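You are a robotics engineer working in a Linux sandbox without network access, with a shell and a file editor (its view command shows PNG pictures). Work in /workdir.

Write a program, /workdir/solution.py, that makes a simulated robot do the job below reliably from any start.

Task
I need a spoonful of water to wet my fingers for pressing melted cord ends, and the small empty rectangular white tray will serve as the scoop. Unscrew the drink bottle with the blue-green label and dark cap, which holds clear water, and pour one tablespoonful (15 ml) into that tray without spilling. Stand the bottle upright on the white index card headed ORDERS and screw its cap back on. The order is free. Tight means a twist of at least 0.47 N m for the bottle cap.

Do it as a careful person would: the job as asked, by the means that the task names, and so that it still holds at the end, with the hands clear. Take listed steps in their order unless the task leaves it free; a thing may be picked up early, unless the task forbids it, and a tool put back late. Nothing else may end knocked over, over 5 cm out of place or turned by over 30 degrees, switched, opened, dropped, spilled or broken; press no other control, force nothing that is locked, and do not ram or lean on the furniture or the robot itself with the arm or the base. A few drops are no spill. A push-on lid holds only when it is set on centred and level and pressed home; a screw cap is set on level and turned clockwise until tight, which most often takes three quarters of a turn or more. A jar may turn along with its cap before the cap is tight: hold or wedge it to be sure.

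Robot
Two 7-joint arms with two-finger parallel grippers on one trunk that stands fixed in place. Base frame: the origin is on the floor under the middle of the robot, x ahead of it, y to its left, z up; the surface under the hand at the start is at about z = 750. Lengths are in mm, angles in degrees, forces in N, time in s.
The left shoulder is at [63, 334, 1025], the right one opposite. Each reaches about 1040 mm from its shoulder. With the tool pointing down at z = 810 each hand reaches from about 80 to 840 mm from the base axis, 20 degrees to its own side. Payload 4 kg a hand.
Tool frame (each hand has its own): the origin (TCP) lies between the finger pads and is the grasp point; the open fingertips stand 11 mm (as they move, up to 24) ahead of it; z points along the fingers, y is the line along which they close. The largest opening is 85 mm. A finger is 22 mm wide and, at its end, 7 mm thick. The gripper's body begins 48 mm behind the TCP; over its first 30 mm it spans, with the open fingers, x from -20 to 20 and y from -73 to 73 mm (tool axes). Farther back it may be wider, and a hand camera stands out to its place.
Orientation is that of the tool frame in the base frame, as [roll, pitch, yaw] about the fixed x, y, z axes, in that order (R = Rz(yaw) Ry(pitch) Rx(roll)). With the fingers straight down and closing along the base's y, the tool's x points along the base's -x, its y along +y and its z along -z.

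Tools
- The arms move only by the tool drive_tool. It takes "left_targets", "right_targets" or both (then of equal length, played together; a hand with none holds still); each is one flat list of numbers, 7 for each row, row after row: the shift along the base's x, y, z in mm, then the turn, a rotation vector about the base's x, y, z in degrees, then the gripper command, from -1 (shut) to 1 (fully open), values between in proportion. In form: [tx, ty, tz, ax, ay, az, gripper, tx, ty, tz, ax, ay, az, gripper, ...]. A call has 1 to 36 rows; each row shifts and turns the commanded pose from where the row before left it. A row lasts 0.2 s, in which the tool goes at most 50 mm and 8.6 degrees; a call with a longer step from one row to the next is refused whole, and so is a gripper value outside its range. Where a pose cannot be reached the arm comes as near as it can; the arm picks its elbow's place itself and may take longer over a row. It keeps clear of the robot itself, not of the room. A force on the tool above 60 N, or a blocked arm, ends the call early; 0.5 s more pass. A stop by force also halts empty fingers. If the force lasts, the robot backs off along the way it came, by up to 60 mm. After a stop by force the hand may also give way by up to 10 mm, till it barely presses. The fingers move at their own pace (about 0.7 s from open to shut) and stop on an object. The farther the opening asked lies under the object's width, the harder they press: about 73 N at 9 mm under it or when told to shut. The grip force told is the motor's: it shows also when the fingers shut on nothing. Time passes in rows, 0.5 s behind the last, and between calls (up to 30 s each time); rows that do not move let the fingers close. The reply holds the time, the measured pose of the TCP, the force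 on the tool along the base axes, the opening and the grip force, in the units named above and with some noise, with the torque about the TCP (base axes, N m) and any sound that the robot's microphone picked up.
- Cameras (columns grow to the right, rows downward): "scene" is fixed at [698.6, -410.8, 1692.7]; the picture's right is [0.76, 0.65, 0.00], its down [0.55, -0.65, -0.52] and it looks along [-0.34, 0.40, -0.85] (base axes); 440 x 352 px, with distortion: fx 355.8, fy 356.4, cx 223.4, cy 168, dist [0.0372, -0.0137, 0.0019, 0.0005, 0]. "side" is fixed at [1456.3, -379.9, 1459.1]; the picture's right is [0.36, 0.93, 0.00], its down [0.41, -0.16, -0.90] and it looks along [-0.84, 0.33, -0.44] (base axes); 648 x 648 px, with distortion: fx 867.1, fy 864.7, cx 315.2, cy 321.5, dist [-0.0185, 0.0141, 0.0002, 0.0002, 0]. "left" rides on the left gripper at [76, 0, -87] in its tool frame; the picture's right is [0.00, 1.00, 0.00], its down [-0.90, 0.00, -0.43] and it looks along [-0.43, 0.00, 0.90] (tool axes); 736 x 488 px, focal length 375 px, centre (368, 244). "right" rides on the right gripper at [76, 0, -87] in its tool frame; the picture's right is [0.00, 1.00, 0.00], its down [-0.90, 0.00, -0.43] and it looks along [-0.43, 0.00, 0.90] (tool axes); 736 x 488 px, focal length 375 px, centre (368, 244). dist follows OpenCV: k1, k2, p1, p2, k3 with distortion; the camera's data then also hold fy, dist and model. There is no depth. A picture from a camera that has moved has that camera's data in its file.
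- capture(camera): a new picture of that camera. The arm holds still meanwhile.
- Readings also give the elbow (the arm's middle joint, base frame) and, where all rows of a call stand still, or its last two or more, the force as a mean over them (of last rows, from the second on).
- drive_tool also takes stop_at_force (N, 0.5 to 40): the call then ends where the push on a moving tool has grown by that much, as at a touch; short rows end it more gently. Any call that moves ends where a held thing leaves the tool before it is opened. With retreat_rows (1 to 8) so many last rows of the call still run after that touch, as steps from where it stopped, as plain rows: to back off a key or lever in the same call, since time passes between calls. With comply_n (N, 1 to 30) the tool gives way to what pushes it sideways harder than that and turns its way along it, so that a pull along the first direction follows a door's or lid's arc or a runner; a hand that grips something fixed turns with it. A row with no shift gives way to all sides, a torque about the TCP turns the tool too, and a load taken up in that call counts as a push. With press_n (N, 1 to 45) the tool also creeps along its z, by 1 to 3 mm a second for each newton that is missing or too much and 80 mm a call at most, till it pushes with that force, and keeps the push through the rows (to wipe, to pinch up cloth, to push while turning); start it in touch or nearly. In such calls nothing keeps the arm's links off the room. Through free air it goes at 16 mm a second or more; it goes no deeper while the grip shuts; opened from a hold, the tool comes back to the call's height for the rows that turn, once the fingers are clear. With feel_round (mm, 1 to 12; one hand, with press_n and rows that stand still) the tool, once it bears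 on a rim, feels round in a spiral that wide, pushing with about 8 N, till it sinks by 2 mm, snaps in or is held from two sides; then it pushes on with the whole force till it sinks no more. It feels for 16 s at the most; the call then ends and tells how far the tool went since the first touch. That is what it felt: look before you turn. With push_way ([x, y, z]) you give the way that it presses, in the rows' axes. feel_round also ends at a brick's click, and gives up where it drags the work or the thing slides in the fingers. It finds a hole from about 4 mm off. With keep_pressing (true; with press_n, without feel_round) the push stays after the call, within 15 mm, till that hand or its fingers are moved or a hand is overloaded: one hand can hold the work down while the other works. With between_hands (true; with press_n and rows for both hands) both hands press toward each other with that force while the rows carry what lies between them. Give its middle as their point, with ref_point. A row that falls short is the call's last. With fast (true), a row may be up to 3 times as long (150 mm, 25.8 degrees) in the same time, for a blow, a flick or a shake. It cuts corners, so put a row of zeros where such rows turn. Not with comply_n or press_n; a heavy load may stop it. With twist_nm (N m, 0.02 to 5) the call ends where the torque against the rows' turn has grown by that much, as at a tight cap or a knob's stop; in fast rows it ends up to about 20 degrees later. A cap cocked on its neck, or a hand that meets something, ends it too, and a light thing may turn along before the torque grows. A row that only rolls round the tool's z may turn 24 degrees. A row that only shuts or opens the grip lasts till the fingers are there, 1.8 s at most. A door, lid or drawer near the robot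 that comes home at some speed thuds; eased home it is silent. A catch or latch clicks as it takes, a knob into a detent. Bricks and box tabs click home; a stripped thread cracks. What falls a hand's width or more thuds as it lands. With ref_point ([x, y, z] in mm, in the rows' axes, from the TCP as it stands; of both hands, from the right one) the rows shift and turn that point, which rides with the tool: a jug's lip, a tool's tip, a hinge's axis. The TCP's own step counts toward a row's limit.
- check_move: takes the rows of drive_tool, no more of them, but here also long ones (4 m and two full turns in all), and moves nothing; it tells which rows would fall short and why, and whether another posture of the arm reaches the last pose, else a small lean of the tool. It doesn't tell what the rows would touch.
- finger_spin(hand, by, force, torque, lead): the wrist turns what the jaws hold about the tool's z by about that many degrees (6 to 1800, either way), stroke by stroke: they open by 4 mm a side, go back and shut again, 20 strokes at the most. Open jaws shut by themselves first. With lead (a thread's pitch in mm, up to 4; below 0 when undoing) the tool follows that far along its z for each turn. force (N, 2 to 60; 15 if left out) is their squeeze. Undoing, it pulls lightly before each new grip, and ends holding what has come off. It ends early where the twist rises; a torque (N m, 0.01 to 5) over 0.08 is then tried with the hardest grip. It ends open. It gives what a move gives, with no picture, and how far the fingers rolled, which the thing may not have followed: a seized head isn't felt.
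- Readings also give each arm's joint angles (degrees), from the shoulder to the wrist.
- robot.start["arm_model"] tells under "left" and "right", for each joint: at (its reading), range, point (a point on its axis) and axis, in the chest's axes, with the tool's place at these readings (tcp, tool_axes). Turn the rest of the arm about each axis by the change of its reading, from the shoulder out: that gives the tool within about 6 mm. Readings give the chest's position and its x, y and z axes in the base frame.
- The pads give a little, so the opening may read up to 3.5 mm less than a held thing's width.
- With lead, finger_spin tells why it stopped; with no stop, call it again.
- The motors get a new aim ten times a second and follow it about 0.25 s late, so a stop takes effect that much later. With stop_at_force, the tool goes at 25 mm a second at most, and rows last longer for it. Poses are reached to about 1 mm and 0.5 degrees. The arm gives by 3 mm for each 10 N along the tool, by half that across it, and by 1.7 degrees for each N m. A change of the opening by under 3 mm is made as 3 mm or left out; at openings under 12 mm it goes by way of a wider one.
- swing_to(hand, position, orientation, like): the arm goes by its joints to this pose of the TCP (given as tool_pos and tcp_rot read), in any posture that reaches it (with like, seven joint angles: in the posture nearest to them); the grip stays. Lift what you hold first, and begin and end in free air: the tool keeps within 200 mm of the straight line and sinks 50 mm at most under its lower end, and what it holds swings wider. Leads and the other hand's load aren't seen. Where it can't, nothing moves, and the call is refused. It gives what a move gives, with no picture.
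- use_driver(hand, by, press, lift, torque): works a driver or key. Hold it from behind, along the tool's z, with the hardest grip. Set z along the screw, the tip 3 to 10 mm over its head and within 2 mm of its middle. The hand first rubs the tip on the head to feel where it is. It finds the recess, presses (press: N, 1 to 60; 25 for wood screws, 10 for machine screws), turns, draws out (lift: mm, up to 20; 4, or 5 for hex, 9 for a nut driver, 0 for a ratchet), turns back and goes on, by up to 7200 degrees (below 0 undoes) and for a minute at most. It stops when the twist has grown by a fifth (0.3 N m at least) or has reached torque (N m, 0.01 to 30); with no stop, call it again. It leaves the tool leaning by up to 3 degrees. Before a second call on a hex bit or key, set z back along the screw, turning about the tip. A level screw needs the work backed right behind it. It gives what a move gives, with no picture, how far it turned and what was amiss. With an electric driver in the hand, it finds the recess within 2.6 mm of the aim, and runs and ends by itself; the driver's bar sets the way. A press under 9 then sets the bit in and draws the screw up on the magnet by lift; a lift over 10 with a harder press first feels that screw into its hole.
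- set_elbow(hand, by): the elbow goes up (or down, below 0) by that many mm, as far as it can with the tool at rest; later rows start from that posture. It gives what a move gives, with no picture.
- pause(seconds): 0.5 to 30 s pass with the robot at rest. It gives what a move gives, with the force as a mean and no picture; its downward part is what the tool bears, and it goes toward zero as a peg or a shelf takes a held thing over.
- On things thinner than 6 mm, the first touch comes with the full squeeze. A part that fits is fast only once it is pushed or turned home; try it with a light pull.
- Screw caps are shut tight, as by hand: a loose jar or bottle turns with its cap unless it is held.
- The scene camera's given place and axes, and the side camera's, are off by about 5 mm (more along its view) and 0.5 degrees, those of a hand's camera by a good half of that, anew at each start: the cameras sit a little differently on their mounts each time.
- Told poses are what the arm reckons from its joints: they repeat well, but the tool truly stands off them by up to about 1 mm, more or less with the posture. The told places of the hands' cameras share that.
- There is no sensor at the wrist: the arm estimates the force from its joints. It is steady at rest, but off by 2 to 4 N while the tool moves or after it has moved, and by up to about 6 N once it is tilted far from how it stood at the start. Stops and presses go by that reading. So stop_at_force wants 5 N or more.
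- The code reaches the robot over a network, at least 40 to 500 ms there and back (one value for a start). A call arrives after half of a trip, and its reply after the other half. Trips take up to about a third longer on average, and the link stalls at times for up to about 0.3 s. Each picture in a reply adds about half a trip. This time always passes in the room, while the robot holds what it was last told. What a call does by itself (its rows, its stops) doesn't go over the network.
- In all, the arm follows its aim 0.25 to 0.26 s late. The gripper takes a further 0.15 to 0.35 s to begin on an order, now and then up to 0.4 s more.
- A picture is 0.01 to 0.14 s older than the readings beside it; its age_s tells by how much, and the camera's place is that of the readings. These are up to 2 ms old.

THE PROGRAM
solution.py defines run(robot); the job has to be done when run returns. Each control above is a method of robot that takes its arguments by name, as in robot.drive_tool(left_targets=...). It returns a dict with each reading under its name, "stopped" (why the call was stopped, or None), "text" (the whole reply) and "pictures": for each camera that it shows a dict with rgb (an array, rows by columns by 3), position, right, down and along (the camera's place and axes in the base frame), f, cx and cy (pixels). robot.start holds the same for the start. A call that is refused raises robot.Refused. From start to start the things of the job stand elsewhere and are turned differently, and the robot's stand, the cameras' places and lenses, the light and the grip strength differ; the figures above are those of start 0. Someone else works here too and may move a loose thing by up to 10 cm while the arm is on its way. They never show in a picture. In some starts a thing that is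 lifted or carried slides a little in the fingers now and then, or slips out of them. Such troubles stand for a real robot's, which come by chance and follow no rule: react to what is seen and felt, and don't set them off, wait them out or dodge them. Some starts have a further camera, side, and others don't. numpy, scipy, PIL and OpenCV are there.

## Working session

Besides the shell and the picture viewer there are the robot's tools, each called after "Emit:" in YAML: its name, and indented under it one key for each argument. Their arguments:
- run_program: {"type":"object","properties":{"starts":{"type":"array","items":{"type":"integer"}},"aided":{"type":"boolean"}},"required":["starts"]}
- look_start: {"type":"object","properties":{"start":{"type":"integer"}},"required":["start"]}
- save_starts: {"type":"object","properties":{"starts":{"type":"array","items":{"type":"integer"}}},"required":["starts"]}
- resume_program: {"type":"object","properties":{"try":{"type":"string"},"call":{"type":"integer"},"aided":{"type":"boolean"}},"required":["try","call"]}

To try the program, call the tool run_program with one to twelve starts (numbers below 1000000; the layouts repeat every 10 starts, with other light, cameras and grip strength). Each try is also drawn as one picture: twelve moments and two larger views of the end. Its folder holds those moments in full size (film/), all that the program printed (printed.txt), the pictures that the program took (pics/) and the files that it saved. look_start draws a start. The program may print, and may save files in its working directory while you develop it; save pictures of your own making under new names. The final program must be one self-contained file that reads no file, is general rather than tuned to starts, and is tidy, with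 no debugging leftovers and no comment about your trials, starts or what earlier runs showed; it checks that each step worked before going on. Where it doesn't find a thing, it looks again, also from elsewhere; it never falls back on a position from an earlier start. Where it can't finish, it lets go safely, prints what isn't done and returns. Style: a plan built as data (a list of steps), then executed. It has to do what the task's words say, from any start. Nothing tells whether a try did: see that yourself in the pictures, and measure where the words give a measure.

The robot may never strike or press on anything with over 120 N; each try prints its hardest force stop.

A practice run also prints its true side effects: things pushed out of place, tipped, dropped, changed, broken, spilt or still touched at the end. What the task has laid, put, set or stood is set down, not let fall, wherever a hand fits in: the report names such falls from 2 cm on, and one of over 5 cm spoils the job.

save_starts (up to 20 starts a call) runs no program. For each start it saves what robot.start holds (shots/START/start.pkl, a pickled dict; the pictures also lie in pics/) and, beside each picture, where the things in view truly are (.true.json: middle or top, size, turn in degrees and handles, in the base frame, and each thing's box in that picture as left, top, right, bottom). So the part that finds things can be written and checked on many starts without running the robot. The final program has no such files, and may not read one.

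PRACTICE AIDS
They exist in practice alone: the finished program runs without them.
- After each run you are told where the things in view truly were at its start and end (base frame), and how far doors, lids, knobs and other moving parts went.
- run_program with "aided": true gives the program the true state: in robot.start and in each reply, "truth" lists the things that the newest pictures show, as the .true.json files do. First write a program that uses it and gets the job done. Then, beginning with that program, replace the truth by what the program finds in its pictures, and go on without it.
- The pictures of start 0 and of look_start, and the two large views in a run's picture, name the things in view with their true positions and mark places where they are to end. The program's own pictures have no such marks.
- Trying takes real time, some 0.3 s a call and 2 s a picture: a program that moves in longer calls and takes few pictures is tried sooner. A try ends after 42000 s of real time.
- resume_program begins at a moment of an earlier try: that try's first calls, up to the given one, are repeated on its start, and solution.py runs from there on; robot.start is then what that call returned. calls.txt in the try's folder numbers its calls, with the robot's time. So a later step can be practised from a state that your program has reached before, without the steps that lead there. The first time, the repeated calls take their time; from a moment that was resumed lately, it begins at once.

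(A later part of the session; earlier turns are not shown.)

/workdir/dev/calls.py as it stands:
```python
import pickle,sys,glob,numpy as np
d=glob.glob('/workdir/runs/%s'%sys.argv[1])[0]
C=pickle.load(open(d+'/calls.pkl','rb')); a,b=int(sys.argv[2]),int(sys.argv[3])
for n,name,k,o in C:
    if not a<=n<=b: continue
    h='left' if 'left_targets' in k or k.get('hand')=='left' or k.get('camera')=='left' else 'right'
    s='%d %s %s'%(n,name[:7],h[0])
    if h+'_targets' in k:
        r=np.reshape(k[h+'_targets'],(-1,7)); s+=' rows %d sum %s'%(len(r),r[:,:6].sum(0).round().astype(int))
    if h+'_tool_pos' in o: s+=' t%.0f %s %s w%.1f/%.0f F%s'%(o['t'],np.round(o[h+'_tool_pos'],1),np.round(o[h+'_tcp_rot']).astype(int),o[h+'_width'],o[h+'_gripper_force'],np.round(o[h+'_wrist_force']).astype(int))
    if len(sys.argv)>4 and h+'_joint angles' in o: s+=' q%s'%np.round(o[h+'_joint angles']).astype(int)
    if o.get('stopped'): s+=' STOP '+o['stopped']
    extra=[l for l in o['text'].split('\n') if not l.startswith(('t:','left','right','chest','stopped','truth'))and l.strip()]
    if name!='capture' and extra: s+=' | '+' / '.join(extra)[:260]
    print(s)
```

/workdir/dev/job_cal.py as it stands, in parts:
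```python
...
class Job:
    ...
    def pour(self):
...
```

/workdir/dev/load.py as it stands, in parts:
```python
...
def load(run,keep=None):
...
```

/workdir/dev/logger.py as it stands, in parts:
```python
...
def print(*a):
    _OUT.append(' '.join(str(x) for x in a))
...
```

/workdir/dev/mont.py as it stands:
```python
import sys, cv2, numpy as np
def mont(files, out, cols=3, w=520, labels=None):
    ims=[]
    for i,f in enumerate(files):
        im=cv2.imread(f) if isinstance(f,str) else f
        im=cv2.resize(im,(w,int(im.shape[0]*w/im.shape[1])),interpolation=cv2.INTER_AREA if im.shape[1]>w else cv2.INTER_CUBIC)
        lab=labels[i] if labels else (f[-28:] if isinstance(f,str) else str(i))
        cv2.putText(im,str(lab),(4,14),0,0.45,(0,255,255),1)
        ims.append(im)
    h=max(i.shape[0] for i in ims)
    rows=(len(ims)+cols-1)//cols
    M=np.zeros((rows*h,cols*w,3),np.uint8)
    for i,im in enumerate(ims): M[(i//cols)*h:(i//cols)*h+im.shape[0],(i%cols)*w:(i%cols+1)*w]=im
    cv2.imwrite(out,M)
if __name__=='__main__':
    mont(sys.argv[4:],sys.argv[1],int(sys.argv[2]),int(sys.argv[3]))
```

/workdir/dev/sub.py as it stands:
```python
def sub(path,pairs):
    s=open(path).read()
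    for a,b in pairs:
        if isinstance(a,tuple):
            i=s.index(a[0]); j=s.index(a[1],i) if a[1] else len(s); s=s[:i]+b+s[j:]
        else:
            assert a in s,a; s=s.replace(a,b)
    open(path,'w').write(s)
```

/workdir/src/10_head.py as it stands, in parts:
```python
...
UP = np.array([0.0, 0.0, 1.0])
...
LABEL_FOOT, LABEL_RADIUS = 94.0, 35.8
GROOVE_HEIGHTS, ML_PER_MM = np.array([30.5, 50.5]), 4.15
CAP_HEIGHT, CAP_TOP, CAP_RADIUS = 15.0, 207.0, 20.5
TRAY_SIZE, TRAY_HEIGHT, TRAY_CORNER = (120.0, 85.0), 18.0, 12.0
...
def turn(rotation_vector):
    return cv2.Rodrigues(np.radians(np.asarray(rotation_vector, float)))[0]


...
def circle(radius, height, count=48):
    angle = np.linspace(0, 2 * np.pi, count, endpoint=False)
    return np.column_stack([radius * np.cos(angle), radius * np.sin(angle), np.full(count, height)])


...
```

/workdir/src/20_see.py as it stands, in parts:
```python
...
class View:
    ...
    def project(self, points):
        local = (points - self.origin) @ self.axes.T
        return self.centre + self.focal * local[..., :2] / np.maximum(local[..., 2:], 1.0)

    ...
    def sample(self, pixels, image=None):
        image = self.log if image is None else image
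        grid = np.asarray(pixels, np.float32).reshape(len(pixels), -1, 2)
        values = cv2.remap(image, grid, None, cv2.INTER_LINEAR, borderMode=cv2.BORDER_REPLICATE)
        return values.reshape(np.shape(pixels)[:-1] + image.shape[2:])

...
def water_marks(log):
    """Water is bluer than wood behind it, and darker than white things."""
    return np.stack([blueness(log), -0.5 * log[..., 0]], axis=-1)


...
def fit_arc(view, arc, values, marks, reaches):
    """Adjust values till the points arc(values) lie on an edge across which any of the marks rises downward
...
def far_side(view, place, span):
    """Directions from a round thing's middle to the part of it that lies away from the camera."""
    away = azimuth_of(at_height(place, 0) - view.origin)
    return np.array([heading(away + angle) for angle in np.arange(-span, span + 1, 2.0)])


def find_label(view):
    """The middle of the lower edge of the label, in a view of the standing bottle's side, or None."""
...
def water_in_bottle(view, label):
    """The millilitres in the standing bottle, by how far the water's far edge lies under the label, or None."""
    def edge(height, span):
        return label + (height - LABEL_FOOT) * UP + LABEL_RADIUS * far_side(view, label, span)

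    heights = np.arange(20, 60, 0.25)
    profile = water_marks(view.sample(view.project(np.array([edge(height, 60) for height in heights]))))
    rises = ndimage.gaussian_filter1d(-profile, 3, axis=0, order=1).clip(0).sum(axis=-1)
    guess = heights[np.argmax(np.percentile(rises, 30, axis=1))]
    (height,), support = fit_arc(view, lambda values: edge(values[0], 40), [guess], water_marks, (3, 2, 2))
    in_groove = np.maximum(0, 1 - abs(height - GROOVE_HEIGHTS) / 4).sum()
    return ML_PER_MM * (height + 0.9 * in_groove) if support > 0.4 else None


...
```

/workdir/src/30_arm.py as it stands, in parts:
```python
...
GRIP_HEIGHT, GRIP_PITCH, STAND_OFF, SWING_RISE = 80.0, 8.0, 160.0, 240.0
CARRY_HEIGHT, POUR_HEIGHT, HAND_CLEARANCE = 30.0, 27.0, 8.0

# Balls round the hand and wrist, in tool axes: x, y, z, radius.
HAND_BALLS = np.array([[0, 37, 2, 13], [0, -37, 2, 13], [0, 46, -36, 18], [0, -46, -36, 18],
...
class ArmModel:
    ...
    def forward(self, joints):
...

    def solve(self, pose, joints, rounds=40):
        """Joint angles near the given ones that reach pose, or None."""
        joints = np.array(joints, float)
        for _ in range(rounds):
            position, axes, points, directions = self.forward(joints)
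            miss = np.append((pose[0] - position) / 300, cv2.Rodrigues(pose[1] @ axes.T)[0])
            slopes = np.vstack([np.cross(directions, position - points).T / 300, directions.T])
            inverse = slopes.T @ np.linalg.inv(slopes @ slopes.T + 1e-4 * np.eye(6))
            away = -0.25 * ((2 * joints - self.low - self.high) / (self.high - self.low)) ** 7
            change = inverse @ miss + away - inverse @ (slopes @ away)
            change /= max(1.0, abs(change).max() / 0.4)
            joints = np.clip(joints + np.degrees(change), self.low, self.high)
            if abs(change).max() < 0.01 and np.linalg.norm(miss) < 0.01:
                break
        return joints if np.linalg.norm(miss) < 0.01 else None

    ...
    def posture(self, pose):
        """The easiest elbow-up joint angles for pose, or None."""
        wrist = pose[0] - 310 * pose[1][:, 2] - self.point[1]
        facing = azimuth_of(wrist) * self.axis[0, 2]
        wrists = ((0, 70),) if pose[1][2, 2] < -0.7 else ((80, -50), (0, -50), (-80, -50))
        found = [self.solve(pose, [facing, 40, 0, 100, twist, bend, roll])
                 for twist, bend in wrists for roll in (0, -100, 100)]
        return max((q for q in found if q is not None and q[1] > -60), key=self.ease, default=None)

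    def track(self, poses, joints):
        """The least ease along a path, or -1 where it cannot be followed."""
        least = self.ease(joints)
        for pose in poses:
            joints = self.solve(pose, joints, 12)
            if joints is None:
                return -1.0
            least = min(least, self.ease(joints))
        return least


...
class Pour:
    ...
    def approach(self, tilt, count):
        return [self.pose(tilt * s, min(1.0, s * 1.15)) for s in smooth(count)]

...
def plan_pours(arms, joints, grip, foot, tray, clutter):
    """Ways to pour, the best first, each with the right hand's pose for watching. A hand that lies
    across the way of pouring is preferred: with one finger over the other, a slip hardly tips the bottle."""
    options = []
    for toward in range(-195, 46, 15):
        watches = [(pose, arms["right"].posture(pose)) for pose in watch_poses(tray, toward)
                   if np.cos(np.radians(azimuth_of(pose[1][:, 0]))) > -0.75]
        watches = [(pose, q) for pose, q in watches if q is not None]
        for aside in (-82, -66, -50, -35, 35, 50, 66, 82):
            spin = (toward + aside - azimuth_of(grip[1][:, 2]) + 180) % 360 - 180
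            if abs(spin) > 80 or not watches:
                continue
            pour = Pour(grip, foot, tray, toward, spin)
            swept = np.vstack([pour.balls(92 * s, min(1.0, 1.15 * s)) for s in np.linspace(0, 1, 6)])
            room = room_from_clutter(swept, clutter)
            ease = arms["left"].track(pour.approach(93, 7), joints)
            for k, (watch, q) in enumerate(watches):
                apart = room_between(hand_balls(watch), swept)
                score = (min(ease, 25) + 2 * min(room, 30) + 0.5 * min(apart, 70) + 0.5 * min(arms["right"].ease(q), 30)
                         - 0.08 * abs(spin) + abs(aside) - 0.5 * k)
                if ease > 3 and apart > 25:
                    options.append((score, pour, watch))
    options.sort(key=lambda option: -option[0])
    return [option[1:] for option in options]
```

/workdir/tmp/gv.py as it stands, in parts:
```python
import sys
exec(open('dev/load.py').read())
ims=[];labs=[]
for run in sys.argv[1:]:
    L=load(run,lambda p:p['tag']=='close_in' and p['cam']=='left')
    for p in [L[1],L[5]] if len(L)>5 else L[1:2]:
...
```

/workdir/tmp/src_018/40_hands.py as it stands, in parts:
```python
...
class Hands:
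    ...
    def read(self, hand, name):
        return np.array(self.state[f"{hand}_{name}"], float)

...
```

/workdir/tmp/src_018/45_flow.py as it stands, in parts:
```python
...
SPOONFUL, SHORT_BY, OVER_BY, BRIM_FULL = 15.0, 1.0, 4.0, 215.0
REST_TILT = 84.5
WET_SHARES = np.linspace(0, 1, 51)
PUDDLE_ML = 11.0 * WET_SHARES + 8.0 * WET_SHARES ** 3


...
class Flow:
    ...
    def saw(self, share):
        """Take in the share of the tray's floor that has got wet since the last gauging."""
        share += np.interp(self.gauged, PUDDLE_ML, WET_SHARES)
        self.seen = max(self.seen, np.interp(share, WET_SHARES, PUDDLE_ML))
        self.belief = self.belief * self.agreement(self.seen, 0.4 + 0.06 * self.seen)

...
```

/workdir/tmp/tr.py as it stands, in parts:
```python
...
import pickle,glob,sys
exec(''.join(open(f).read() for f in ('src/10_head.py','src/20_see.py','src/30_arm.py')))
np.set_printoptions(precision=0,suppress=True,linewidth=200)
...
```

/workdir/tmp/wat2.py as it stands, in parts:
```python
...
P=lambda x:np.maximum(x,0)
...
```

View /workdir/tmp/gv.png

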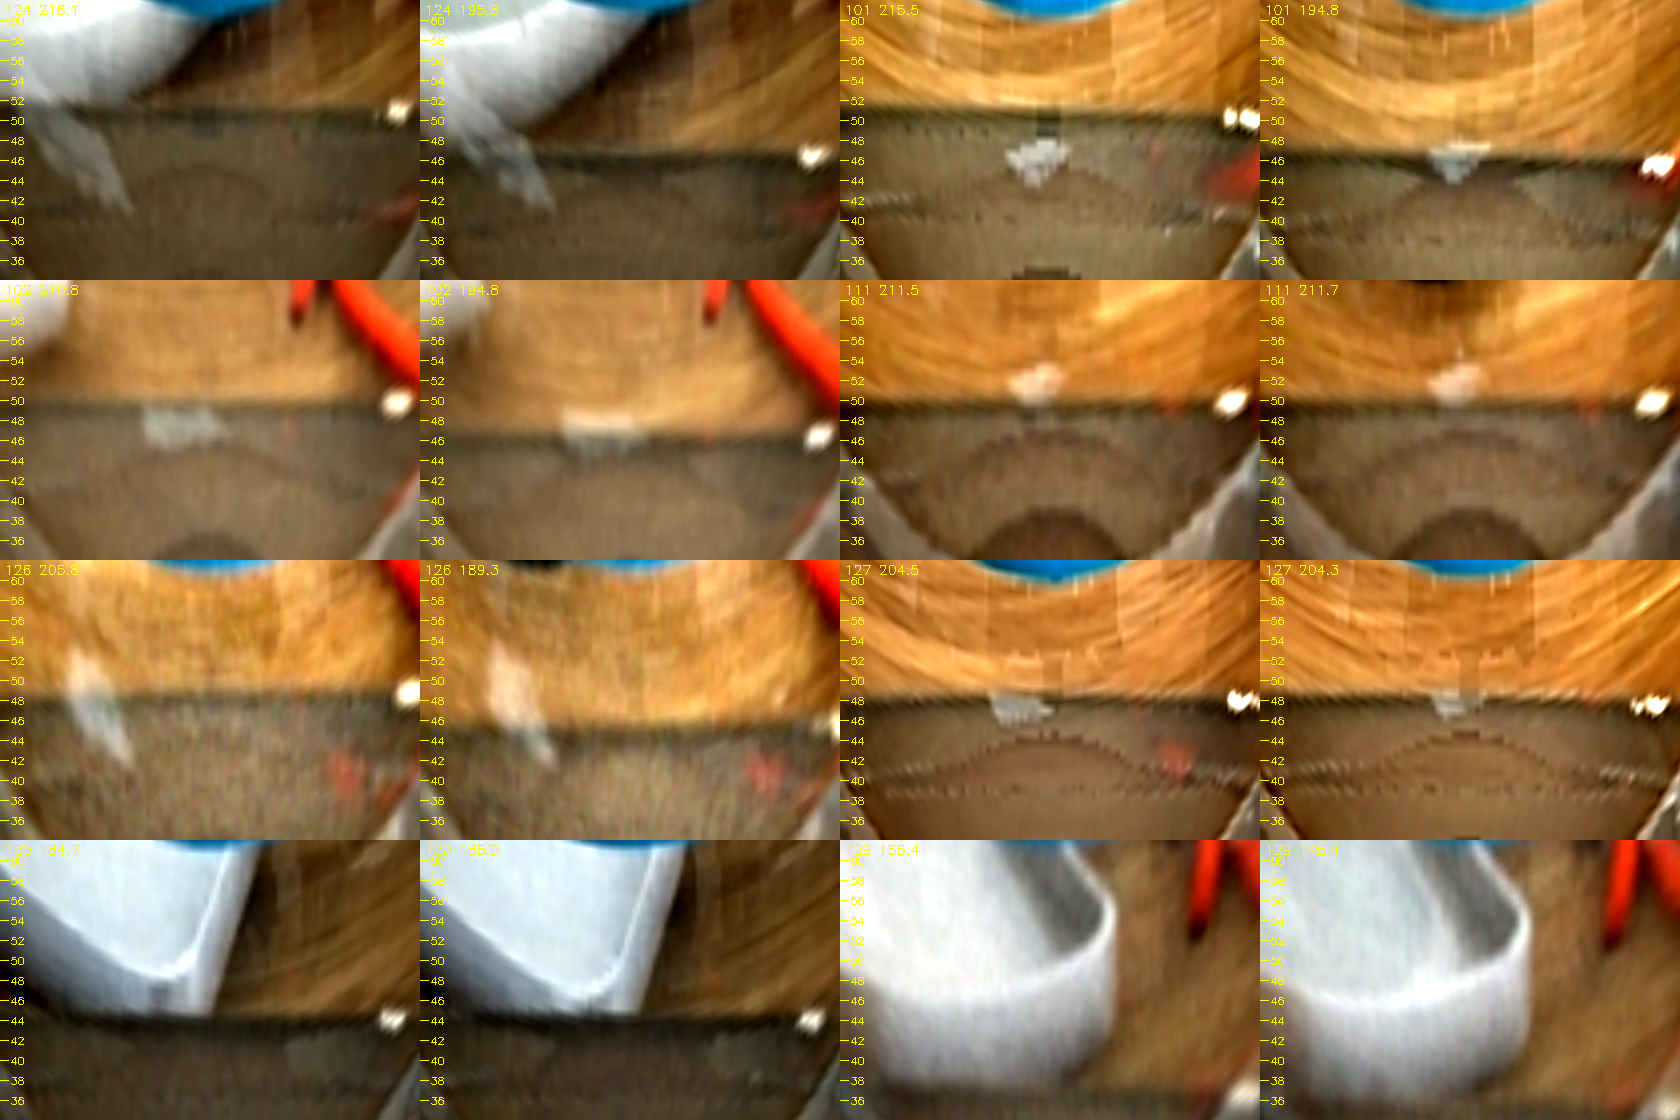

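```bash
cd /workdir; nproc; cat > tmp/groove.py <<'E'
import sys
from multiprocessing import Pool
exec(open('dev/load.py').read())
def one(run):
    try: L=load(run,lambda p:p['tag']=='close_in' and p['cam']=='left')
    except Exception as e: return []
    out=[]
    for p in L:
        v=p['v']; lab=find_label(v)
        if lab is None: continue
        back=np.linalg.norm(p['pose']['left'][0][:2]-lab[:2])
        if back<80: continue
        def edge(h,r,span): return lab+(h-LABEL_FOOT)*UP+r*far_side(v,lab,span)
        heights=np.arange(20,60,0.25)
        profile=water_marks(v.sample(v.project(np.array([edge(h,LABEL_RADIUS,60) for h in heights]))))
        rises=ndimage.gaussian_filter1d(-profile,3,axis=0,order=1).clip(0).sum(axis=-1)
        g=heights[np.argmax(np.percentile(rises,30,axis=1))]
        (h,),s=fit_arc(v,lambda x:edge(x[0],LABEL_RADIUS,40),[g],water_marks,(3,2,2))
        side=far_side(v,lab,0)[0]@turn(UP*90).T
        (h2,r2,dx),s2=fit_arc(v,lambda x:edge(x[0],x[1],84)+x[2]*side,[h,LABEL_RADIUS,0],water_marks,(3,2,2))
        out.append((run,p['n'],back,h,s,h2,r2,s2))
    return out
runs=[os.path.basename(d) for d in sorted(glob.glob('runs/01[1,5-9]_*')+glob.glob('runs/010_*'))]
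with Pool(4) as P: R=sum(P.map(one,runs),[])
pickle.dump(R,open('tmp/groove.pkl','wb')); print(len(R))
E
time python3 tmp/groove.py
python3 - <<'E'
import pickle,numpy as np
R=pickle.load(open('/workdir/tmp/groove.pkl','rb'))
A=np.array([r[2:] for r in R]); runs=np.array([r[0] for r in R])
ok=(A[:,2]>0.5)&(A[:,5]>0.55)
for lo in np.arange(30,53,1.0):
    m=ok&(A[:,1]>=lo)&(A[:,1]<lo+1)
    if m.sum(): print('h %.0f n %d runs %d  r %.2f +- %.2f   h2-h %.2f'%(lo,m.sum(),len(set(runs[m])),np.median(A[m,4]),A[m,4].std(),np.median(A[m,3]-A[m,1])))
E
```

```text
2
518
h 33 n 5 runs 3  r 36.43 +- 0.69   h2-h -0.28
h 34 n 14 runs 6  r 36.53 +- 0.80   h2-h -0.45
h 35 n 19 runs 8  r 37.18 +- 0.40   h2-h -0.82
h 36 n 14 runs 6  r 36.83 +- 0.57   h2-h -0.55
h 37 n 32 runs 8  r 36.51 +- 0.30   h2-h -0.39
h 38 n 27 runs 10  r 36.47 +- 0.75   h2-h -0.35
h 39 n 41 runs 13  r 36.15 +- 0.87   h2-h -0.18
h 40 n 58 runs 14  r 36.11 +- 0.87   h2-h -0.16
h 41 n 35 runs 11  r 36.60 +- 0.59   h2-h -0.39
h 42 n 46 runs 19  r 37.07 +- 0.63   h2-h -0.64
h 43 n 51 runs 16  r 37.16 +- 0.92   h2-h -0.71
h 44 n 37 runs 11  r 36.89 +- 0.56   h2-h -0.62
h 45 n 39 runs 14  r 37.14 +- 0.76   h2-h -0.64
h 46 n 30 runs 13  r 36.45 +- 0.82   h2-h -0.29
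h 47 n 27 runs 8  r 35.64 +- 0.71   h2-h 0.12
h 48 n 10 runs 3  r 35.27 +- 0.53   h2-h 0.26
h 49 n 12 runs 4  r 35.48 +- 0.85   h2-h 0.14
h 50 n 14 runs 3  r 35.45 +- 0.49   h2-h 0.15
h 51 n 6 runs 2  r 36.22 +- 0.64   h2-h -0.29
real	0m48.073s
user	1m25.345s
sys	0m7.105s
```

```bash
cd /workdir; python3 - <<'E'
import pickle,numpy as np
from scipy import optimize
R=pickle.load(open('/workdir/tmp/groove.pkl','rb'))
A=np.array([r[2:] for r in R]); runs=np.array([r[0] for r in R])
ok=(A[:,2]>0.5)&(A[:,5]>0.55); A=A[ok]; runs=runs[ok]
keys=sorted(set((r,int(round(b/30))) for r,b in zip(runs,A[:,0]))); idx=[keys.index((r,int(round(b/30)))) for r,b in zip(runs,A[:,0])]
K=np.arange(33,52.1,1.0)
B=np.array([np.interp(A[:,1],K,e) for e in np.eye(len(K))]).T
M=np.hstack([B,np.eye(len(keys))[idx]])
P=np.hstack([np.zeros((len(keys),len(K))),0.35*np.eye(len(keys))])
f=lambda x:np.concatenate([M@x-A[:,4],P@x])
x=optimize.least_squares(f,np.r_[np.full(len(K),36.5),np.zeros(len(keys))],loss='soft_l1',f_scale=0.2).x
for k,v in zip(K,x): print(k,round(v,2),'#'*int((v-34)*10))
for r in sorted(set(runs)):
    m=runs==r
    if A[m,1].max()>47.5:
        print(r,' '.join('%.0f:%.1f/%.1f'%(b,h,rr) for b,h,rr in A[m][:,[0,1,4]]))
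E
```

```text
33.0 37.25 ################################
34.0 36.14 #####################
35.0 37.33 #################################
36.0 37.02 ##############################
37.0 36.7 ###########################
38.0 36.59 #########################
39.0 36.53 #########################
40.0 36.42 ########################
41.0 36.67 ##########################
42.0 37.06 ##############################
43.0 37.05 ##############################
44.0 37.11 ###############################
45.0 37.26 ################################
46.0 36.9 #############################
47.0 36.2 #####################
48.0 35.42 ##############
49.0 35.25 ############
50.0 35.75 #################
51.0 35.94 ###################
52.0 38.31 ###########################################
011_start73 163:47.7/35.9 100:48.0/35.4 169:44.4/37.9 104:45.1/36.8 176:44.3/37.6 103:45.0/36.9 168:43.8/37.4 104:44.4/36.9
011_start75 158:47.9/35.1 99:48.3/35.5 159:44.9/36.7 102:45.4/37.6 160:44.9/36.6 103:45.4/37.7 162:44.7/36.5 104:45.2/37.5 161:44.7/36.4 105:45.1/37.6 165:44.6/36.7 107:45.0/37.5
016_start93 164:50.4/36.0 132:50.4/36.1 100:50.4/36.1 168:47.3/36.1 132:47.7/35.8 102:47.7/35.6
017_start101 152:51.3/35.8 124:51.2/35.5 94:51.0/35.6 154:46.8/35.7 123:46.9/35.8 95:46.7/36.1
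017_start102 165:49.8/35.6 132:50.0/35.6 102:50.2/36.5 169:46.3/36.5 130:46.9/36.2 103:46.8/36.9
017_start105 163:48.2/36.3 131:48.6/36.3 97:48.8/35.9 161:45.3/40.2 129:45.7/37.8 98:45.9/37.6 165:45.2/38.9 130:45.5/37.8 98:45.9/37.8 164:44.9/39.1 130:45.3/38.2 99:45.7/38.2
018_start111 185:49.9/35.9 157:50.1/35.6 126:50.3/35.1 97:50.4/34.7 157:50.2/35.4 127:50.2/35.1 97:50.3/35.1 169:50.0/35.6 125:50.4/35.2 98:50.4/35.3 156:47.9/34.8 128:47.8/35.0 97:47.8/35.1 159:47.7/35.0 127:47.8/35.0 96:47.8/35.0 157:47.1/35.3 127:47.0/35.6 96:47.1/35.7
018_start116 187:49.1/35.4 164:49.2/36.2 133:49.3/34.9 104:49.4/35.0 162:49.4/36.2 134:49.4/34.7 105:49.4/34.8 166:47.1/36.9 134:47.2/36.4 103:47.2/35.4 183:46.9/35.1 163:47.0/35.6 134:47.1/36.1 104:47.2/37.2 164:45.9/36.8 132:46.2/37.3 104:46.2/38.5
019_start124 161:51.1/36.9 132:51.4/37.0 101:51.4/36.7 164:46.8/36.4 131:47.1/36.1 102:47.3/35.7
019_start126 152:49.1/36.0 123:49.0/37.9 93:49.0/35.3 153:45.4/38.4 123:45.6/36.5 94:45.6/36.6
019_start127 161:48.6/35.4 128:48.8/34.8 98:48.6/35.0 162:48.7/35.0 132:48.7/35.1 99:48.6/35.1 160:46.0/36.9 132:46.1/36.4 100:46.1/36.4 161:45.7/37.0 131:45.8/36.9 98:45.9/36.4
```

```bash
cd /workdir; python3 - <<'E'
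import pickle,numpy as np,cv2
from scipy import optimize
R=pickle.load(open('/workdir/tmp/groove.pkl','rb'))
A=np.array([r[2:] for r in R]); runs=np.array([r[0] for r in R])
ok=(A[:,2]>0.5)&(A[:,5]>0.55)&(A[:,1]>41.5); A=A[ok]; runs=runs[ok]
keys=sorted(set(runs)); idx=np.array([keys.index(r) for r in runs])
for shape in ('tri','cos'):
    def bump(u): return np.maximum(0,1-abs(u)) if shape=='tri' else np.where(abs(u)<1,(1+np.cos(np.pi*u))/2,0)
    f=lambda x:np.concatenate([x[0]-x[1]*bump((A[:,1]-x[2])/x[3])+x[4:][idx]-A[:,4],0.6*x[4:]])
    s=optimize.least_squares(f,np.r_[37,1.7,49,3,np.zeros(len(keys))],loss='soft_l1',f_scale=0.3); print(shape,s.x[:4].round(2),s.cost)
im=np.full((500,1100,3),255,np.uint8)
for (b,h,_,_,r,_),i in zip(A,idx):
    cv2.circle(im,(int((h-41.5)*100),int(250-(r-s.x[4+i]-36.5)*100)),3,[int(c) for c in np.random.RandomState(i).randint(0,200,3)],-1)
for h in range(42,53): cv2.putText(im,str(h),(int((h-41.5)*100)-8,490),0,0.5,(0,0,0)); 
cv2.imwrite('tmp/gr.png',im)
E
```

```text
tri [37.06  2.12 48.83  3.39] 17.96647448442116
cos [37.06  1.91 48.86  3.76] 18.001201089347642
```

View /workdir/tmp/gr.png

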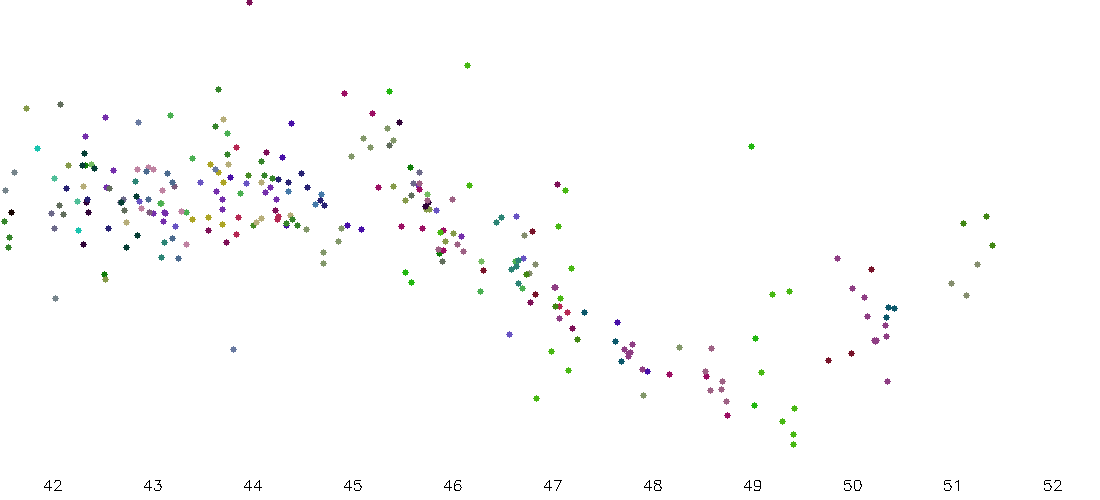

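```bash
cd /workdir; cat > tmp/rd3.py <<'E'
import glob,re,numpy as np,pickle,sys
hh=np.arange(20,60,0.01); old=4.15*(hh+0.9*np.maximum(0,1-abs(hh[:,None]-np.array([30.5,50.5]))/4).sum(1))
def conv(w,run): 
    if run[:3]>='020': return w
    return np.interp(np.interp(w,old,hh),(20,25.5,28.9,32.3,45.5,48.9,52.3,60),(84.7,107.5,124.9,134.0,188.8,206.3,215.4,247.3))
R=[]
for d in sorted(glob.glob('/workdir/runs/01[5-9]_*')+glob.glob('/workdir/runs/02*')):
    run=d.split('/')[-1]
    try: T=open(d+'/out.txt').read().split('\n')
    except Exception: continue
    w=None; first=None; g0=0; sips=[]
    for l in T:
        if l.startswith('water ['): w=conv(np.array([float(x) for x in l[7:-1].split()]),run)
        if l.startswith('unscrew'): first=w
        if l.startswith('  sip'): sips.append([float(l.split()[1]),np.nan])
        if l.startswith('  saw') and sips: sips[-1][1]=float(l.split()[1])
        if l.startswith('GAUGE'):
            g=np.nanmedian(first-w); st='steady True' in l
            R.append(dict(run=run,fill=np.nanmedian(first),g0=g0,g=g,st=st,sips=np.array(sips).reshape(-1,2),old=float(l.split()[1])))
            g0=g; sips=[]
if __name__=='__main__':
  for r in sorted([r for r in R if r['g0']<1.5 and r['st'] and len(r['sips'])],key=lambda r:r['sips'][-1,1]):
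    s=r['sips'][-1,1]
    print(r['run'],'fill %.0f'%r['fill'],'share %.2f'%s,'gauge %.1f (was %.1f)'%(r['g'],r['old']),'g/s %.1f'%(r['g']/s))
  last={r['run']:r for r in R}; print(' '.join('%s:%.1f'%(k.split('start')[1],r['g']) for k,r in last.items()))
E
python3 tmp/rd3.py; cat tmp/mc.py
```

```text
019_start129 fill 155 share 0.46 gauge 7.0 (was 6.9) g/s 15.2
019_start120 fill 185 share 0.53 gauge 8.8 (was 8.9) g/s 16.6
018_start110 fill 179 share 0.56 gauge 9.8 (was 9.7) g/s 17.5
018_start111 fill 210 share 0.58 gauge 9.3 (was 12.5) g/s 16.1
019_start121 fill 181 share 0.58 gauge 9.7 (was 9.7) g/s 16.7
018_start116 fill 207 share 0.63 gauge 10.2 (was 10.9) g/s 16.2
018_start114 fill 156 share 0.64 gauge 10.9 (was 11.0) g/s 17.0
017_start100 fill 170 share 0.67 gauge 13.4 (was 13.3) g/s 20.0
019_start128 fill 179 share 0.71 gauge 9.7 (was 9.8) g/s 13.7
019_start127 fill 205 share 0.73 gauge 13.7 (was 13.1) g/s 18.7
019_start125 fill 181 share 0.74 gauge 13.1 (was 13.1) g/s 17.7
016_start95 fill 173 share 0.75 gauge 15.0 (was 14.9) g/s 20.0
019_start123 fill 183 share 0.75 gauge 11.3 (was 11.3) g/s 15.1
015_start83 fill 166 share 0.81 gauge 12.0 (was 11.9) g/s 14.8
016_start94 fill 165 share 0.81 gauge 12.8 (was 12.8) g/s 15.8
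015_start81 fill 190 share 0.82 gauge 12.4 (was 12.2) g/s 15.1
016_start97 fill 162 share 0.82 gauge 14.5 (was 14.5) g/s 17.7
017_start105 fill 205 share 0.82 gauge 14.7 (was 13.7) g/s 17.9
017_start109 fill 197 share 0.82 gauge 13.6 (was 12.6) g/s 16.6
018_start112 fill 161 share 0.83 gauge 13.8 (was 13.9) g/s 16.6
015_start86 fill 179 share 0.84 gauge 12.6 (was 12.5) g/s 14.9
016_start91 fill 158 share 0.84 gauge 14.4 (was 14.5) g/s 17.1
017_start103 fill 189 share 0.84 gauge 13.6 (was 13.2) g/s 16.2
017_start108 fill 166 share 0.84 gauge 13.7 (was 13.8) g/s 16.3
015_start82 fill 161 share 0.85 gauge 14.5 (was 14.5) g/s 17.0
017_start102 fill 209 share 0.85 gauge 14.2 (was 17.2) g/s 16.7
017_start106 fill 190 share 0.85 gauge 14.4 (was 14.1) g/s 16.9
019_start122 fill 197 share 0.85 gauge 13.3 (was 12.3) g/s 15.7
016_start92 fill 195 share 0.87 gauge 12.9 (was 11.9) g/s 14.8
016_start99 fill 185 share 0.88 gauge 14.5 (was 14.4) g/s 16.5
015_start84 fill 175 share 0.91 gauge 13.7 (was 13.6) g/s 15.0
018_start115 fill 161 share 0.92 gauge 15.2 (was 15.2) g/s 16.5
015_start88 fill 190 share 0.93 gauge 14.0 (was 13.7) g/s 15.0
017_start107 fill 195 share 0.99 gauge 15.9 (was 14.9) g/s 16.1
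015_start80 fill 192 share 1.00 gauge 14.8 (was 14.2) g/s 14.8
015_start89 fill 176 share 1.00 gauge 15.7 (was 15.7) g/s 15.7
016_start93 fill 210 share nan gauge 10.6 (was 14.2) g/s nan
017_start101 fill 212 share 1.00 gauge 16.8 (was 20.7) g/s 16.8
017_start104 fill 165 share 1.00 gauge 14.6 (was 14.6) g/s 14.6
019_start124 fill 213 share 1.00 gauge 16.1 (was 20.3) g/s 16.1
019_start126 fill 207 share 1.00 gauge 17.7 (was 16.9) g/s 17.7
80:14.8 81:15.2 82:14.5 83:15.2 84:13.7 85:15.6 86:14.3 88:14.0 89:15.7 90:15.2 91:14.4 92:15.1 93:10.6 94:22.5 95:15.0 97:14.5 99:14.5 100:15.1 101:16.8 102:14.2 103:16.1 104:14.6 105:16.2 106:14.4 107:15.9 108:14.4 109:15.3 110:14.3 111:13.2 112:14.3 113:-0.4 114:15.4 115:15.2 116:15.5 117:14.5 120:15.0 121:14.2 122:15.3 123:14.4 124:16.1 125:14.2 126:17.7 127:15.3 128:14.2 129:14.9
import sys
exec(open('/workdir/src/10_head.py').read()); src=open('/workdir/src/45_flow.py').read()
rng=np.random.default_rng(0)
def sim(F,sd=0.13):
    v0=rng.uniform(150,216); on=89.9-0.047*(v0-189)+0.03+sd*rng.standard_t(4)*0.8
    f=F(v0); true=0; gb=rng.normal(0,0.06); pb=np.exp(rng.normal(0,0.13)); under=rng.random()<0.2; sips=0
    for r in range(9):
        o=on+rng.normal(0,0.1); start=true; steady=True
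        for k in range(10):
            if k:
                est=true*pb*(0.72 if under and true>6 else 1)*np.exp(rng.normal(0,0.06))
                if true>14 and rng.random()<0.5: est=19
                f.saw(max(np.interp(est,PUDDLE_ML,WET_SHARES)-np.interp(start,PUDDLE_ML,WET_SHARES),0))
            p=f.next_tilt()
            if p is None: break
            slip=rng.choice([-1,1])*rng.uniform(0.2,0.6) if rng.random()<0.035 else 0
            true+=np.exp((p+slip+rng.normal(0,0.13)-o-0.035*true)/0.6); f.sipped(p); sips+=1
            if slip: steady=False; break
        f.gauge(true*(1+gb)+rng.normal(0,0.35),steady)
        if f.gauged>14: break
    return true,r+1,sips
old="slack = 1.25 if self.seen > self.gauged + 1 else 0.9"
for name,new in (('old',old),('1.0','slack=1.0'),('.92','slack=.92'),('.85','slack=.85')):
  for sd in (0.13,0.3):
    exec(src.replace(old,new)); X=np.array([sim(Flow,sd) for _ in range(1500)]); e=abs(X[:,0]-15)
    print(name,sd,'mean %.2f sd %.2f >2 %.3f >3 %.3f >4.5 %.3f rounds %.2f max %d sips %.1f'%(X[:,0].mean(),X[:,0].std(),(e>2).mean(),(e>3).mean(),(e>4.5).mean(),X[:,1].mean(),X[:,1].max(),X[:,2].mean()))
```

```bash
cd /workdir; cat > tmp/fit3.py <<'E'
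import sys; sys.argv=['x']; __name__='m'
exec(open('/workdir/tmp/rd3.py').read())
from scipy import optimize
Q=[r for r in R if r['st'] and len(r['sips']) and r['run'][:3]>='017']
def model(x,r,off=0):
    a,b,c,k=x; tot=r['g0']; out=[]
    for t,_ in r['sips']:
        tot+=np.exp((t-(a-b*(r['fill']-189)+off)-c*tot)/k); out.append(tot)
    return np.array(out)
runs=sorted(set(r['run'] for r in Q))
def res(z):
    x=z[:4]; o=[]
    for r in Q:
        m=model(x,r,z[4+runs.index(r['run'])]+z[4+len(runs)+Q.index(r)] if False else z[4+runs.index(r['run'])])
        o.append((m[-1]-r['g'])/0.7)
        s=r['sips'][:,1]
        if r['g0']<1.5: o+=list(np.nan_to_num((m-s/s[-1]*r['g'])[:-1]/0.9))
    return np.r_[o,z[4:]/0.15]
z=optimize.least_squares(res,np.r_[89.9,.047,.035,.6,np.zeros(len(runs))],loss='soft_l1').x
print(z[:4],'onset sd',z[4:].std())
for x in (z[:4],[89.9,.047,.035,.6]):
    e=[]
    for r in Q:
        off=optimize.brentq(lambda o:model(x,r,o)[-1]-max(r['g'],r['g0']+0.1),-3,5)
        e.append((r['g0']<1.5,off,r['g']-r['g0'],model(x,r)[-1]-r['g0'],r['fill']))
    e=np.array(e); f=e[:,0]>0
    print('first',e[f,1].mean().round(2),e[f,1].std().round(2),np.sort(e[f,1]).round(2))
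    print('later: got/expected',' '.join('%.1f/%.1f'%(a,b) for a,b in e[~f][:,2:4]))
E
python3 tmp/fit3.py
```

```text
[8.98081629e+01 5.03478643e-02 5.83169728e-02 6.10084403e-01] onset sd 0.17985439934746641
first 0.01 0.2 [-0.42 -0.33 -0.26 -0.26 -0.14 -0.14 -0.13 -0.13 -0.09 -0.09 -0.09 -0.08
  0.01  0.02  0.03  0.05  0.09  0.14  0.16  0.2   0.2   0.22  0.24  0.26
  0.3   0.4 ]
later: got/expected 1.7/1.1 2.5/1.1 0.3/0.8 1.2/0.7 0.7/0.7 1.7/1.5 4.5/4.0 3.8/2.1 0.5/0.6 5.0/2.6 4.1/3.8 3.0/1.8 4.8/3.8 1.4/0.9 3.6/4.0 0.1/1.2 0.7/1.3 2.0/1.8 1.1/1.1 1.6/1.4 2.9/2.9 1.3/1.8 4.7/5.9 3.2/2.6
first 0.07 0.18 [-0.3  -0.23 -0.19 -0.11 -0.1  -0.09 -0.05 -0.04 -0.01  0.01  0.04  0.04
  0.05  0.06  0.06  0.14  0.15  0.17  0.21  0.22  0.24  0.25  0.26  0.29
  0.31  0.49]
later: got/expected 1.7/1.8 2.5/1.6 0.3/1.1 1.2/1.0 0.7/1.1 1.7/2.1 4.5/5.5 3.8/2.3 0.5/1.0 5.0/3.0 4.1/5.0 3.0/2.8 4.8/4.8 1.4/1.4 3.6/5.4 0.1/1.8 0.7/1.9 2.0/2.6 1.1/1.7 1.6/1.8 2.9/3.8 1.3/2.7 4.7/8.4 3.2/4.3
```

```bash
cd /workdir; rm -rf tmp/src_019; cp -r src tmp/src_019; cat dev/tplan3.py; python3 - <<'E'
exec(open('dev/sub.py').read())
sub('src/10_head.py',[('GROOVE_HEIGHTS, ML_PER_MM = np.array([30.5, 50.5]), 4.15\n',
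'''# What the bottle holds by the apparent height of the water's edge, which seems lower in the two grooves.
WATER_HEIGHTS = (20.0, 25.5, 28.9, 32.3, 45.5, 48.9, 52.3, 60.0)
WATER_ML = (84.7, 107.5, 124.9, 134.0, 188.8, 206.3, 215.4, 247.3)
''')])
sub('src/20_see.py',[('''    in_groove = np.maximum(0, 1 - abs(height - GROOVE_HEIGHTS) / 4).sum()
    return ML_PER_MM * (height + 0.9 * in_groove) if support > 0.4 else None
''','''    return np.interp(height, WATER_HEIGHTS, WATER_ML) if support > 0.4 else None
''')])
sub('src/45_flow.py',[('''REST_TILT = 84.5
WET_SHARES = np.linspace(0, 1, 51)
PUDDLE_ML = 11.0 * WET_SHARES + 8.0 * WET_SHARES ** 3
''','''REST_TILT, ML_TO_WET_FLOOR = 84.5, 16.3
'''),('''        share += np.interp(self.gauged, PUDDLE_ML, WET_SHARES)
        self.seen = max(self.seen, np.interp(share, WET_SHARES, PUDDLE_ML))
''','''        self.seen = max(self.seen, self.gauged + ML_TO_WET_FLOOR * share)
''')])
E
```

```text
# whole planning chain from logged survey pictures
import sys,types,time
exec(open('dev/load.py').read()); exec(open('src/50_job.py').read())
np.set_printoptions(precision=0,suppress=True,linewidth=220)
d0=pickle.load(open('shots/0/start.pkl','rb')); arms={h:ArmModel(d0['arm_model'][h],np.array(d0['chest position'])) for h in HANDS}
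for run in sys.argv[1:]:
    L=load(run); V=[p['v'] for p in L[:8]]; J=Job.__new__(Job)
    J.bottle,J.tray,J.card=(J.agreed(n,f,V[2:]) for n,f in (('b',find_bottle),('t',find_tray),('c',find_card)))
    J.clutter,J.litter=find_clutter(V,[(BOTTLE_BODY,J.bottle),(TRAY_BODY,J.tray),(CARD_SHAPE,J.card)])
    az,q=plan_grip(arms['left'],J.bottle,posts(J.clutter,CLUTTER_HEIGHT))
    if any(a.stretch(J.bottle)>FULL_STRETCH for a in arms.values()):
        J.bottle=J.free_spot([s for s in table_grid((380,-120),(560,130),10).reshape(-1,3) if all(a.stretch(s)<FULL_STRETCH-25 for a in arms.values())],J.bottle,BOTTLE_RADIUS+35)
    B=J.bottle; g=side_grip(B,az); qg=q
    for P in blend(side_grip(B,az,STAND_OFF,SWING_RISE),side_grip(B,az,STAND_OFF),[.3,.6,1])+[side_grip(B,az,80),g]: qg=arms['left'].solve(P,qg)
    J.hands=types.SimpleNamespace(arms=arms,pose=lambda h:g)
    cap=J.free_spot([p for p in CAP_SPOTS if J.room_from_bottle(p)>35],B-[0,200],90)
    cl=np.vstack([posts(J.clutter,CLUTTER_HEIGHT),posts(J.litter,0),posts(placed(circle(CAP_RADIUS,0,12),cap),CAP_HEIGHT)])
    t0=time.time(); o=plan_pours(arms,qg,g,at_height(B,0),J.tray,cl); out=[]
    for p,w in [x for i,x in enumerate(o) if all(x[0] is not y[0] for y in o[:i])][:int(os.environ.get('N',1))]:
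        sw=np.vstack([p.balls(92*s,min(1,1.15*s)) for s in np.linspace(0,1,6)])
        out.append('toward %d aside %d spin %d room %.0f ease %.0f watch %s\n'%(p.toward,(az+p.spin-p.toward+180)%360-180,p.spin,room_from_clutter(sw,cl),arms['left'].track(p.approach(93,14),qg),w[0]))
    print(run[-3:],'B',B,'az',az,'e%.0f'%arms['left'].ease(qg),'T',J.tray,'cap',cap,'room %.0f %.0f lit %.0f'%(J.room_from_bottle(cap),J.room_at(cap[None])[0],np.linalg.norm(J.litter-cap,axis=1).min()),'ease %.0f'%arms['right'].ease(arms['right'].posture(from_above(cap,25,arms['right'].facing(cap)))),'\n',*out,len(o),'%.1fs'%(time.time()-t0))
```

```bash
cd /workdir; python3 - <<'E'
exec(open('dev/sub.py').read())
sub('src/30_arm.py',[
('''    def solve(self, pose, joints, rounds=40):
        """Joint angles near the given ones that reach pose, or None."""
        joints = np.array(joints, float)
        for _ in range(rounds):
''','''    def solve(self, pose, joints, comfort=0.0):
        """Joint angles near the given ones that reach pose, or None. They change as little as they can,
        as they do in a move; with comfort, they also make for a high elbow and away from their stops."""
        joints = np.array(joints, float)
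        for _ in range(40):
'''),
('''            away = -0.25 * ((2 * joints - self.low - self.high) / (self.high - self.low)) ** 7
''','''            off_middle = (2 * joints - self.low - self.high) / (self.high - self.low)
            away = -comfort * (off_middle ** 7 + off_middle * ELBOW_LIFT)
'''),
('''found = [self.solve(pose, [facing, 40, 0, 100, twist, bend, roll])''','''found = [self.solve(pose, [facing, 40, 0, 100, twist, bend, roll], 0.25)'''),
('''            joints = self.solve(pose, joints, 12)
''','''            joints = self.solve(pose, joints)
'''),
('''ease = arms["left"].track(pour.approach(93, 7), joints)''','''ease = arms["left"].track(pour.approach(93, 24), joints)'''),
('''CARRY_HEIGHT, POUR_HEIGHT, HAND_CLEARANCE = 30.0, 27.0, 8.0
''','''CARRY_HEIGHT, POUR_HEIGHT, HAND_CLEARANCE = 30.0, 27.0, 8.0
ELBOW_LIFT = np.array([0, 0, 4, 0, 0, 0, 0])
'''),
])
sub('dev/tplan3.py',[("arms['left'].track(p.approach(93,14),qg),w[0]))","arms['left'].track(p.approach(93,35),qg),prof(p,qg)))"),
("for run in sys.argv[1:]:","""ELBOW_LIFT=ELBOW_LIFT*float(os.environ.get('LIFT',1))
def prof(p,q):
    Q=[q]
    for P in p.approach(93,35): Q.append(arms['left'].solve(P,Q[-1]))
    Q=np.array(Q); A=arms['left']
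    return 'q0 %s min|q6| %.0f min elbow %.0f stop %.0f'%(Q[0],abs(Q[:,5]).min(),min(A.forward(x)[2][3][2] for x in Q)-750,min((Q-A.low).min(),(A.high-Q).min()))
for run in sys.argv[1:]:""")])
E
for l in 0 1; do echo LIFT $l; LIFT=$l python3 dev/tplan3.py $(cd runs; ls -d 019_*) | grep -v '^$' | paste - - - | sed 's/T \[.*ease [0-9]* *\t/|/' | cut -c1-230; done
```

```text
LIFT 0
120 B [521. -92.] az -80 e40 | toward 0 aside -82 spin -2 room 30 ease 38 watch q0 [  3.  70. -18. 105.  71. -64.   0.] min|q6| 46 min elbow 358 stop 38	 189 1.6s
121 B [519.  50.] az -80 e30 | toward -165 aside 82 spin -3 room 30 ease 7 watch q0 [-36.  84. -50. 108. 112. -33. -11.] min|q6| 12 min elbow 273 stop 20	 111 1.7s
122 B [501.  57.] az -80 e29 | toward -45 aside -66 spin -31 room 39 ease 29 watch q0 [-39.  85. -50. 111. 111. -31.  -8.] min|q6| 31 min elbow 316 stop 32	 139 1.7s
123 B [490. -18.] az -90 e34 | toward -90 aside -50 spin -50 room 31 ease 6 watch q0 [-25.  82. -47. 103. 115. -38. -17.] min|q6| 36 min elbow 335 stop 6	 122 1.8s
124 B [531. -56.] az -80 e40 | toward 0 aside -82 spin -2 room 30 ease 38 watch q0 [ -1.  70. -17. 105.  76. -65.  -2.] min|q6| 50 min elbow 371 stop 38	 195 1.6s
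125 B [ 511. -101.] az -90 e48 | toward -15 aside -82 spin -7 room 30 ease 46 watch q0 [  5.  71. -16.  97.  85. -65. -12.] min|q6| 57 min elbow 384 stop 46	 200 1.6s
126 B [496. 129.] az -80 e35 | toward -195 aside 82 spin -33 room 13 ease 7 watch q0 [-42.  78. -39. 110. 117. -46. -13.] min|q6| 19 min elbow 229 stop 29	 65 1.6s
127 B [500. 100.] az -80 e34 | toward -165 aside 82 spin -3 room 30 ease 23 watch q0 [-39.  78. -39. 111. 111. -44.  -9.] min|q6| 26 min elbow 311 stop 23	 87 1.6s
128 B [545. -48.] az -80 e42 | toward -180 aside 82 spin -18 room 30 ease 38 watch q0 [ -2.  70. -17. 103.  78. -65.  -5.] min|q6| 64 min elbow 415 stop 38	 192 1.6s
129 B [494.  22.] az -80 e21 | toward -15 aside -82 spin -17 room 30 ease 21 watch q0 [-37.  89. -55. 113. 105. -24.  -0.] min|q6| 23 min elbow 285 stop 30	 173 1.7s
LIFT 1
120 B [521. -92.] az -80 e40 | toward 0 aside -82 spin -2 room 30 ease 38 watch q0 [  6.  69. -15. 105.  70. -67.  -1.] min|q6| 49 min elbow 368 stop 38	 192 1.9s
121 B [519.  50.] az -80 e36 | toward -165 aside 82 spin -3 room 30 ease 20 watch q0 [-14.  69. -16. 109.  90. -67.  -3.] min|q6| 65 min elbow 403 stop 20	 166 1.8s
122 B [501.  57.] az -80 e33 | toward -150 aside 82 spin 12 room 30 ease 17 watch q0 [-16.  69. -16. 112.  90. -67.   1.] min|q6| 62 min elbow 409 stop 17	 202 1.8s
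123 B [490. -18.] az -80 e31 | toward -180 aside 82 spin -18 room 23 ease 28 watch q0 [ -6.  70. -17. 114.  78. -67.   6.] min|q6| 64 min elbow 414 stop 28	 130 2.0s
124 B [531. -56.] az -80 e40 | toward 0 aside -82 spin -2 room 30 ease 38 watch q0 [  1.  69. -15. 105.  75. -67.  -2.] min|q6| 52 min elbow 377 stop 38	 195 1.9s
125 B [ 511. -101.] az -80 e38 | toward 0 aside -82 spin -2 room 30 ease 36 watch q0 [  7.  69. -16. 107.  68. -67.   1.] min|q6| 43 min elbow 345 stop 36	 195 2.0s
126 B [496. 129.] az -70 e25 | toward -195 aside 82 spin -43 room 13 ease 23 watch q0 [-29.  70. -18. 120.  88. -65.  10.] min|q6| 52 min elbow 379 stop 23	 98 1.9s
127 B [500. 100.] az -70 e24 | toward -180 aside 82 spin -28 room 30 ease 22 watch q0 [-25.  71. -19. 121.  83. -65.  12.] min|q6| 61 min elbow 401 stop 22	 133 1.9s
128 B [545. -48.] az -80 e42 | toward -180 aside 82 spin -18 room 30 ease 38 watch q0 [ -0.  69. -14. 103.  77. -67.  -5.] min|q6| 66 min elbow 418 stop 38	 190 2.0s
129 B [494.  22.] az -80 e31 | toward -15 aside -82 spin -17 room 30 ease 30 watch q0 [-11.  69. -16. 114.  84. -67.   4.] min|q6| 60 min elbow 410 stop 30	 211 1.9s
```

```bash
cd /workdir; python3 dev/calls.py 019_start120 190 202 | cut -c1-170; python3 - <<'E'
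import pickle,numpy as np
C=pickle.load(open('runs/019_start120/calls.pkl','rb'))
last=None
for n,name,k,o in C:
    T=[(t['name'],t['centre'],t['size'],t.get('yaw')) for t in o.get('truth',[]) if 'offcut' in t['name'] and t['centre'][1]<0]
    if T and T!=last: print(n,T); last=T
E
```

```text
190 capture r
191 drive_t r rows 10 sum [  -8 -228    0    0    0  -31] t379 [ 449.4 -367.2 1051.6] [-180  -20   -6] w61.6/0 F[0 0 1]
192 capture r
193 drive_t r rows 6 sum [111 -11  -2   2  20   0] t381 [ 560.8 -377.6 1050.2] [-180    0   -6] w61.6/0 F[1 0 1]
194 drive_t r rows 12 sum [   0    0 -240    0    0    0] t384 [ 560.2 -378.1  809.7] [-180    0   -6] w61.6/0 F[0 1 1]
195 capture r
196 drive_t r rows 7 sum [ -1   0 -37   0   0   0] t386 [ 559.8 -377.9  772.5] [-180    0   -6] w61.6/0 F[1 1 1]
197 drive_t r rows 3 sum [0 0 0 0 0 0] t387 [ 559.8 -378.   772.7] [-180    0   -6] w61.6/0 F[1 1 1]
198 drive_t r rows 4 sum [0 0 0 0 0 0] t389 [ 560.9 -379.5  775.8] [179   0  -6] w40.7/57 F[ 1 -2  4]
199 capture r
200 drive_t r rows 17 sum [  0   0 277   0   0   0] t394 [ 559.5 -378.3 1049.5] [180   0  -6] w40.7/58 F[ 2  1 -1]
201 drive_t r rows 11 sum [-33 270   0   0   0  31] t396 [ 526.8 -108.  1049.7] [-180    0   26] w40.5/58 F[1 2 2]
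202 drive_t r rows 5 sum [  0   0 -48   0   0   0] t398 [ 527.  -107.7 1002.1] [-180    0   26] w40.5/58 F[ 3  0 -1]Traceback (most recent call last):
  File "<stdin>", line 5, in <module>
KeyError: 'size'
```

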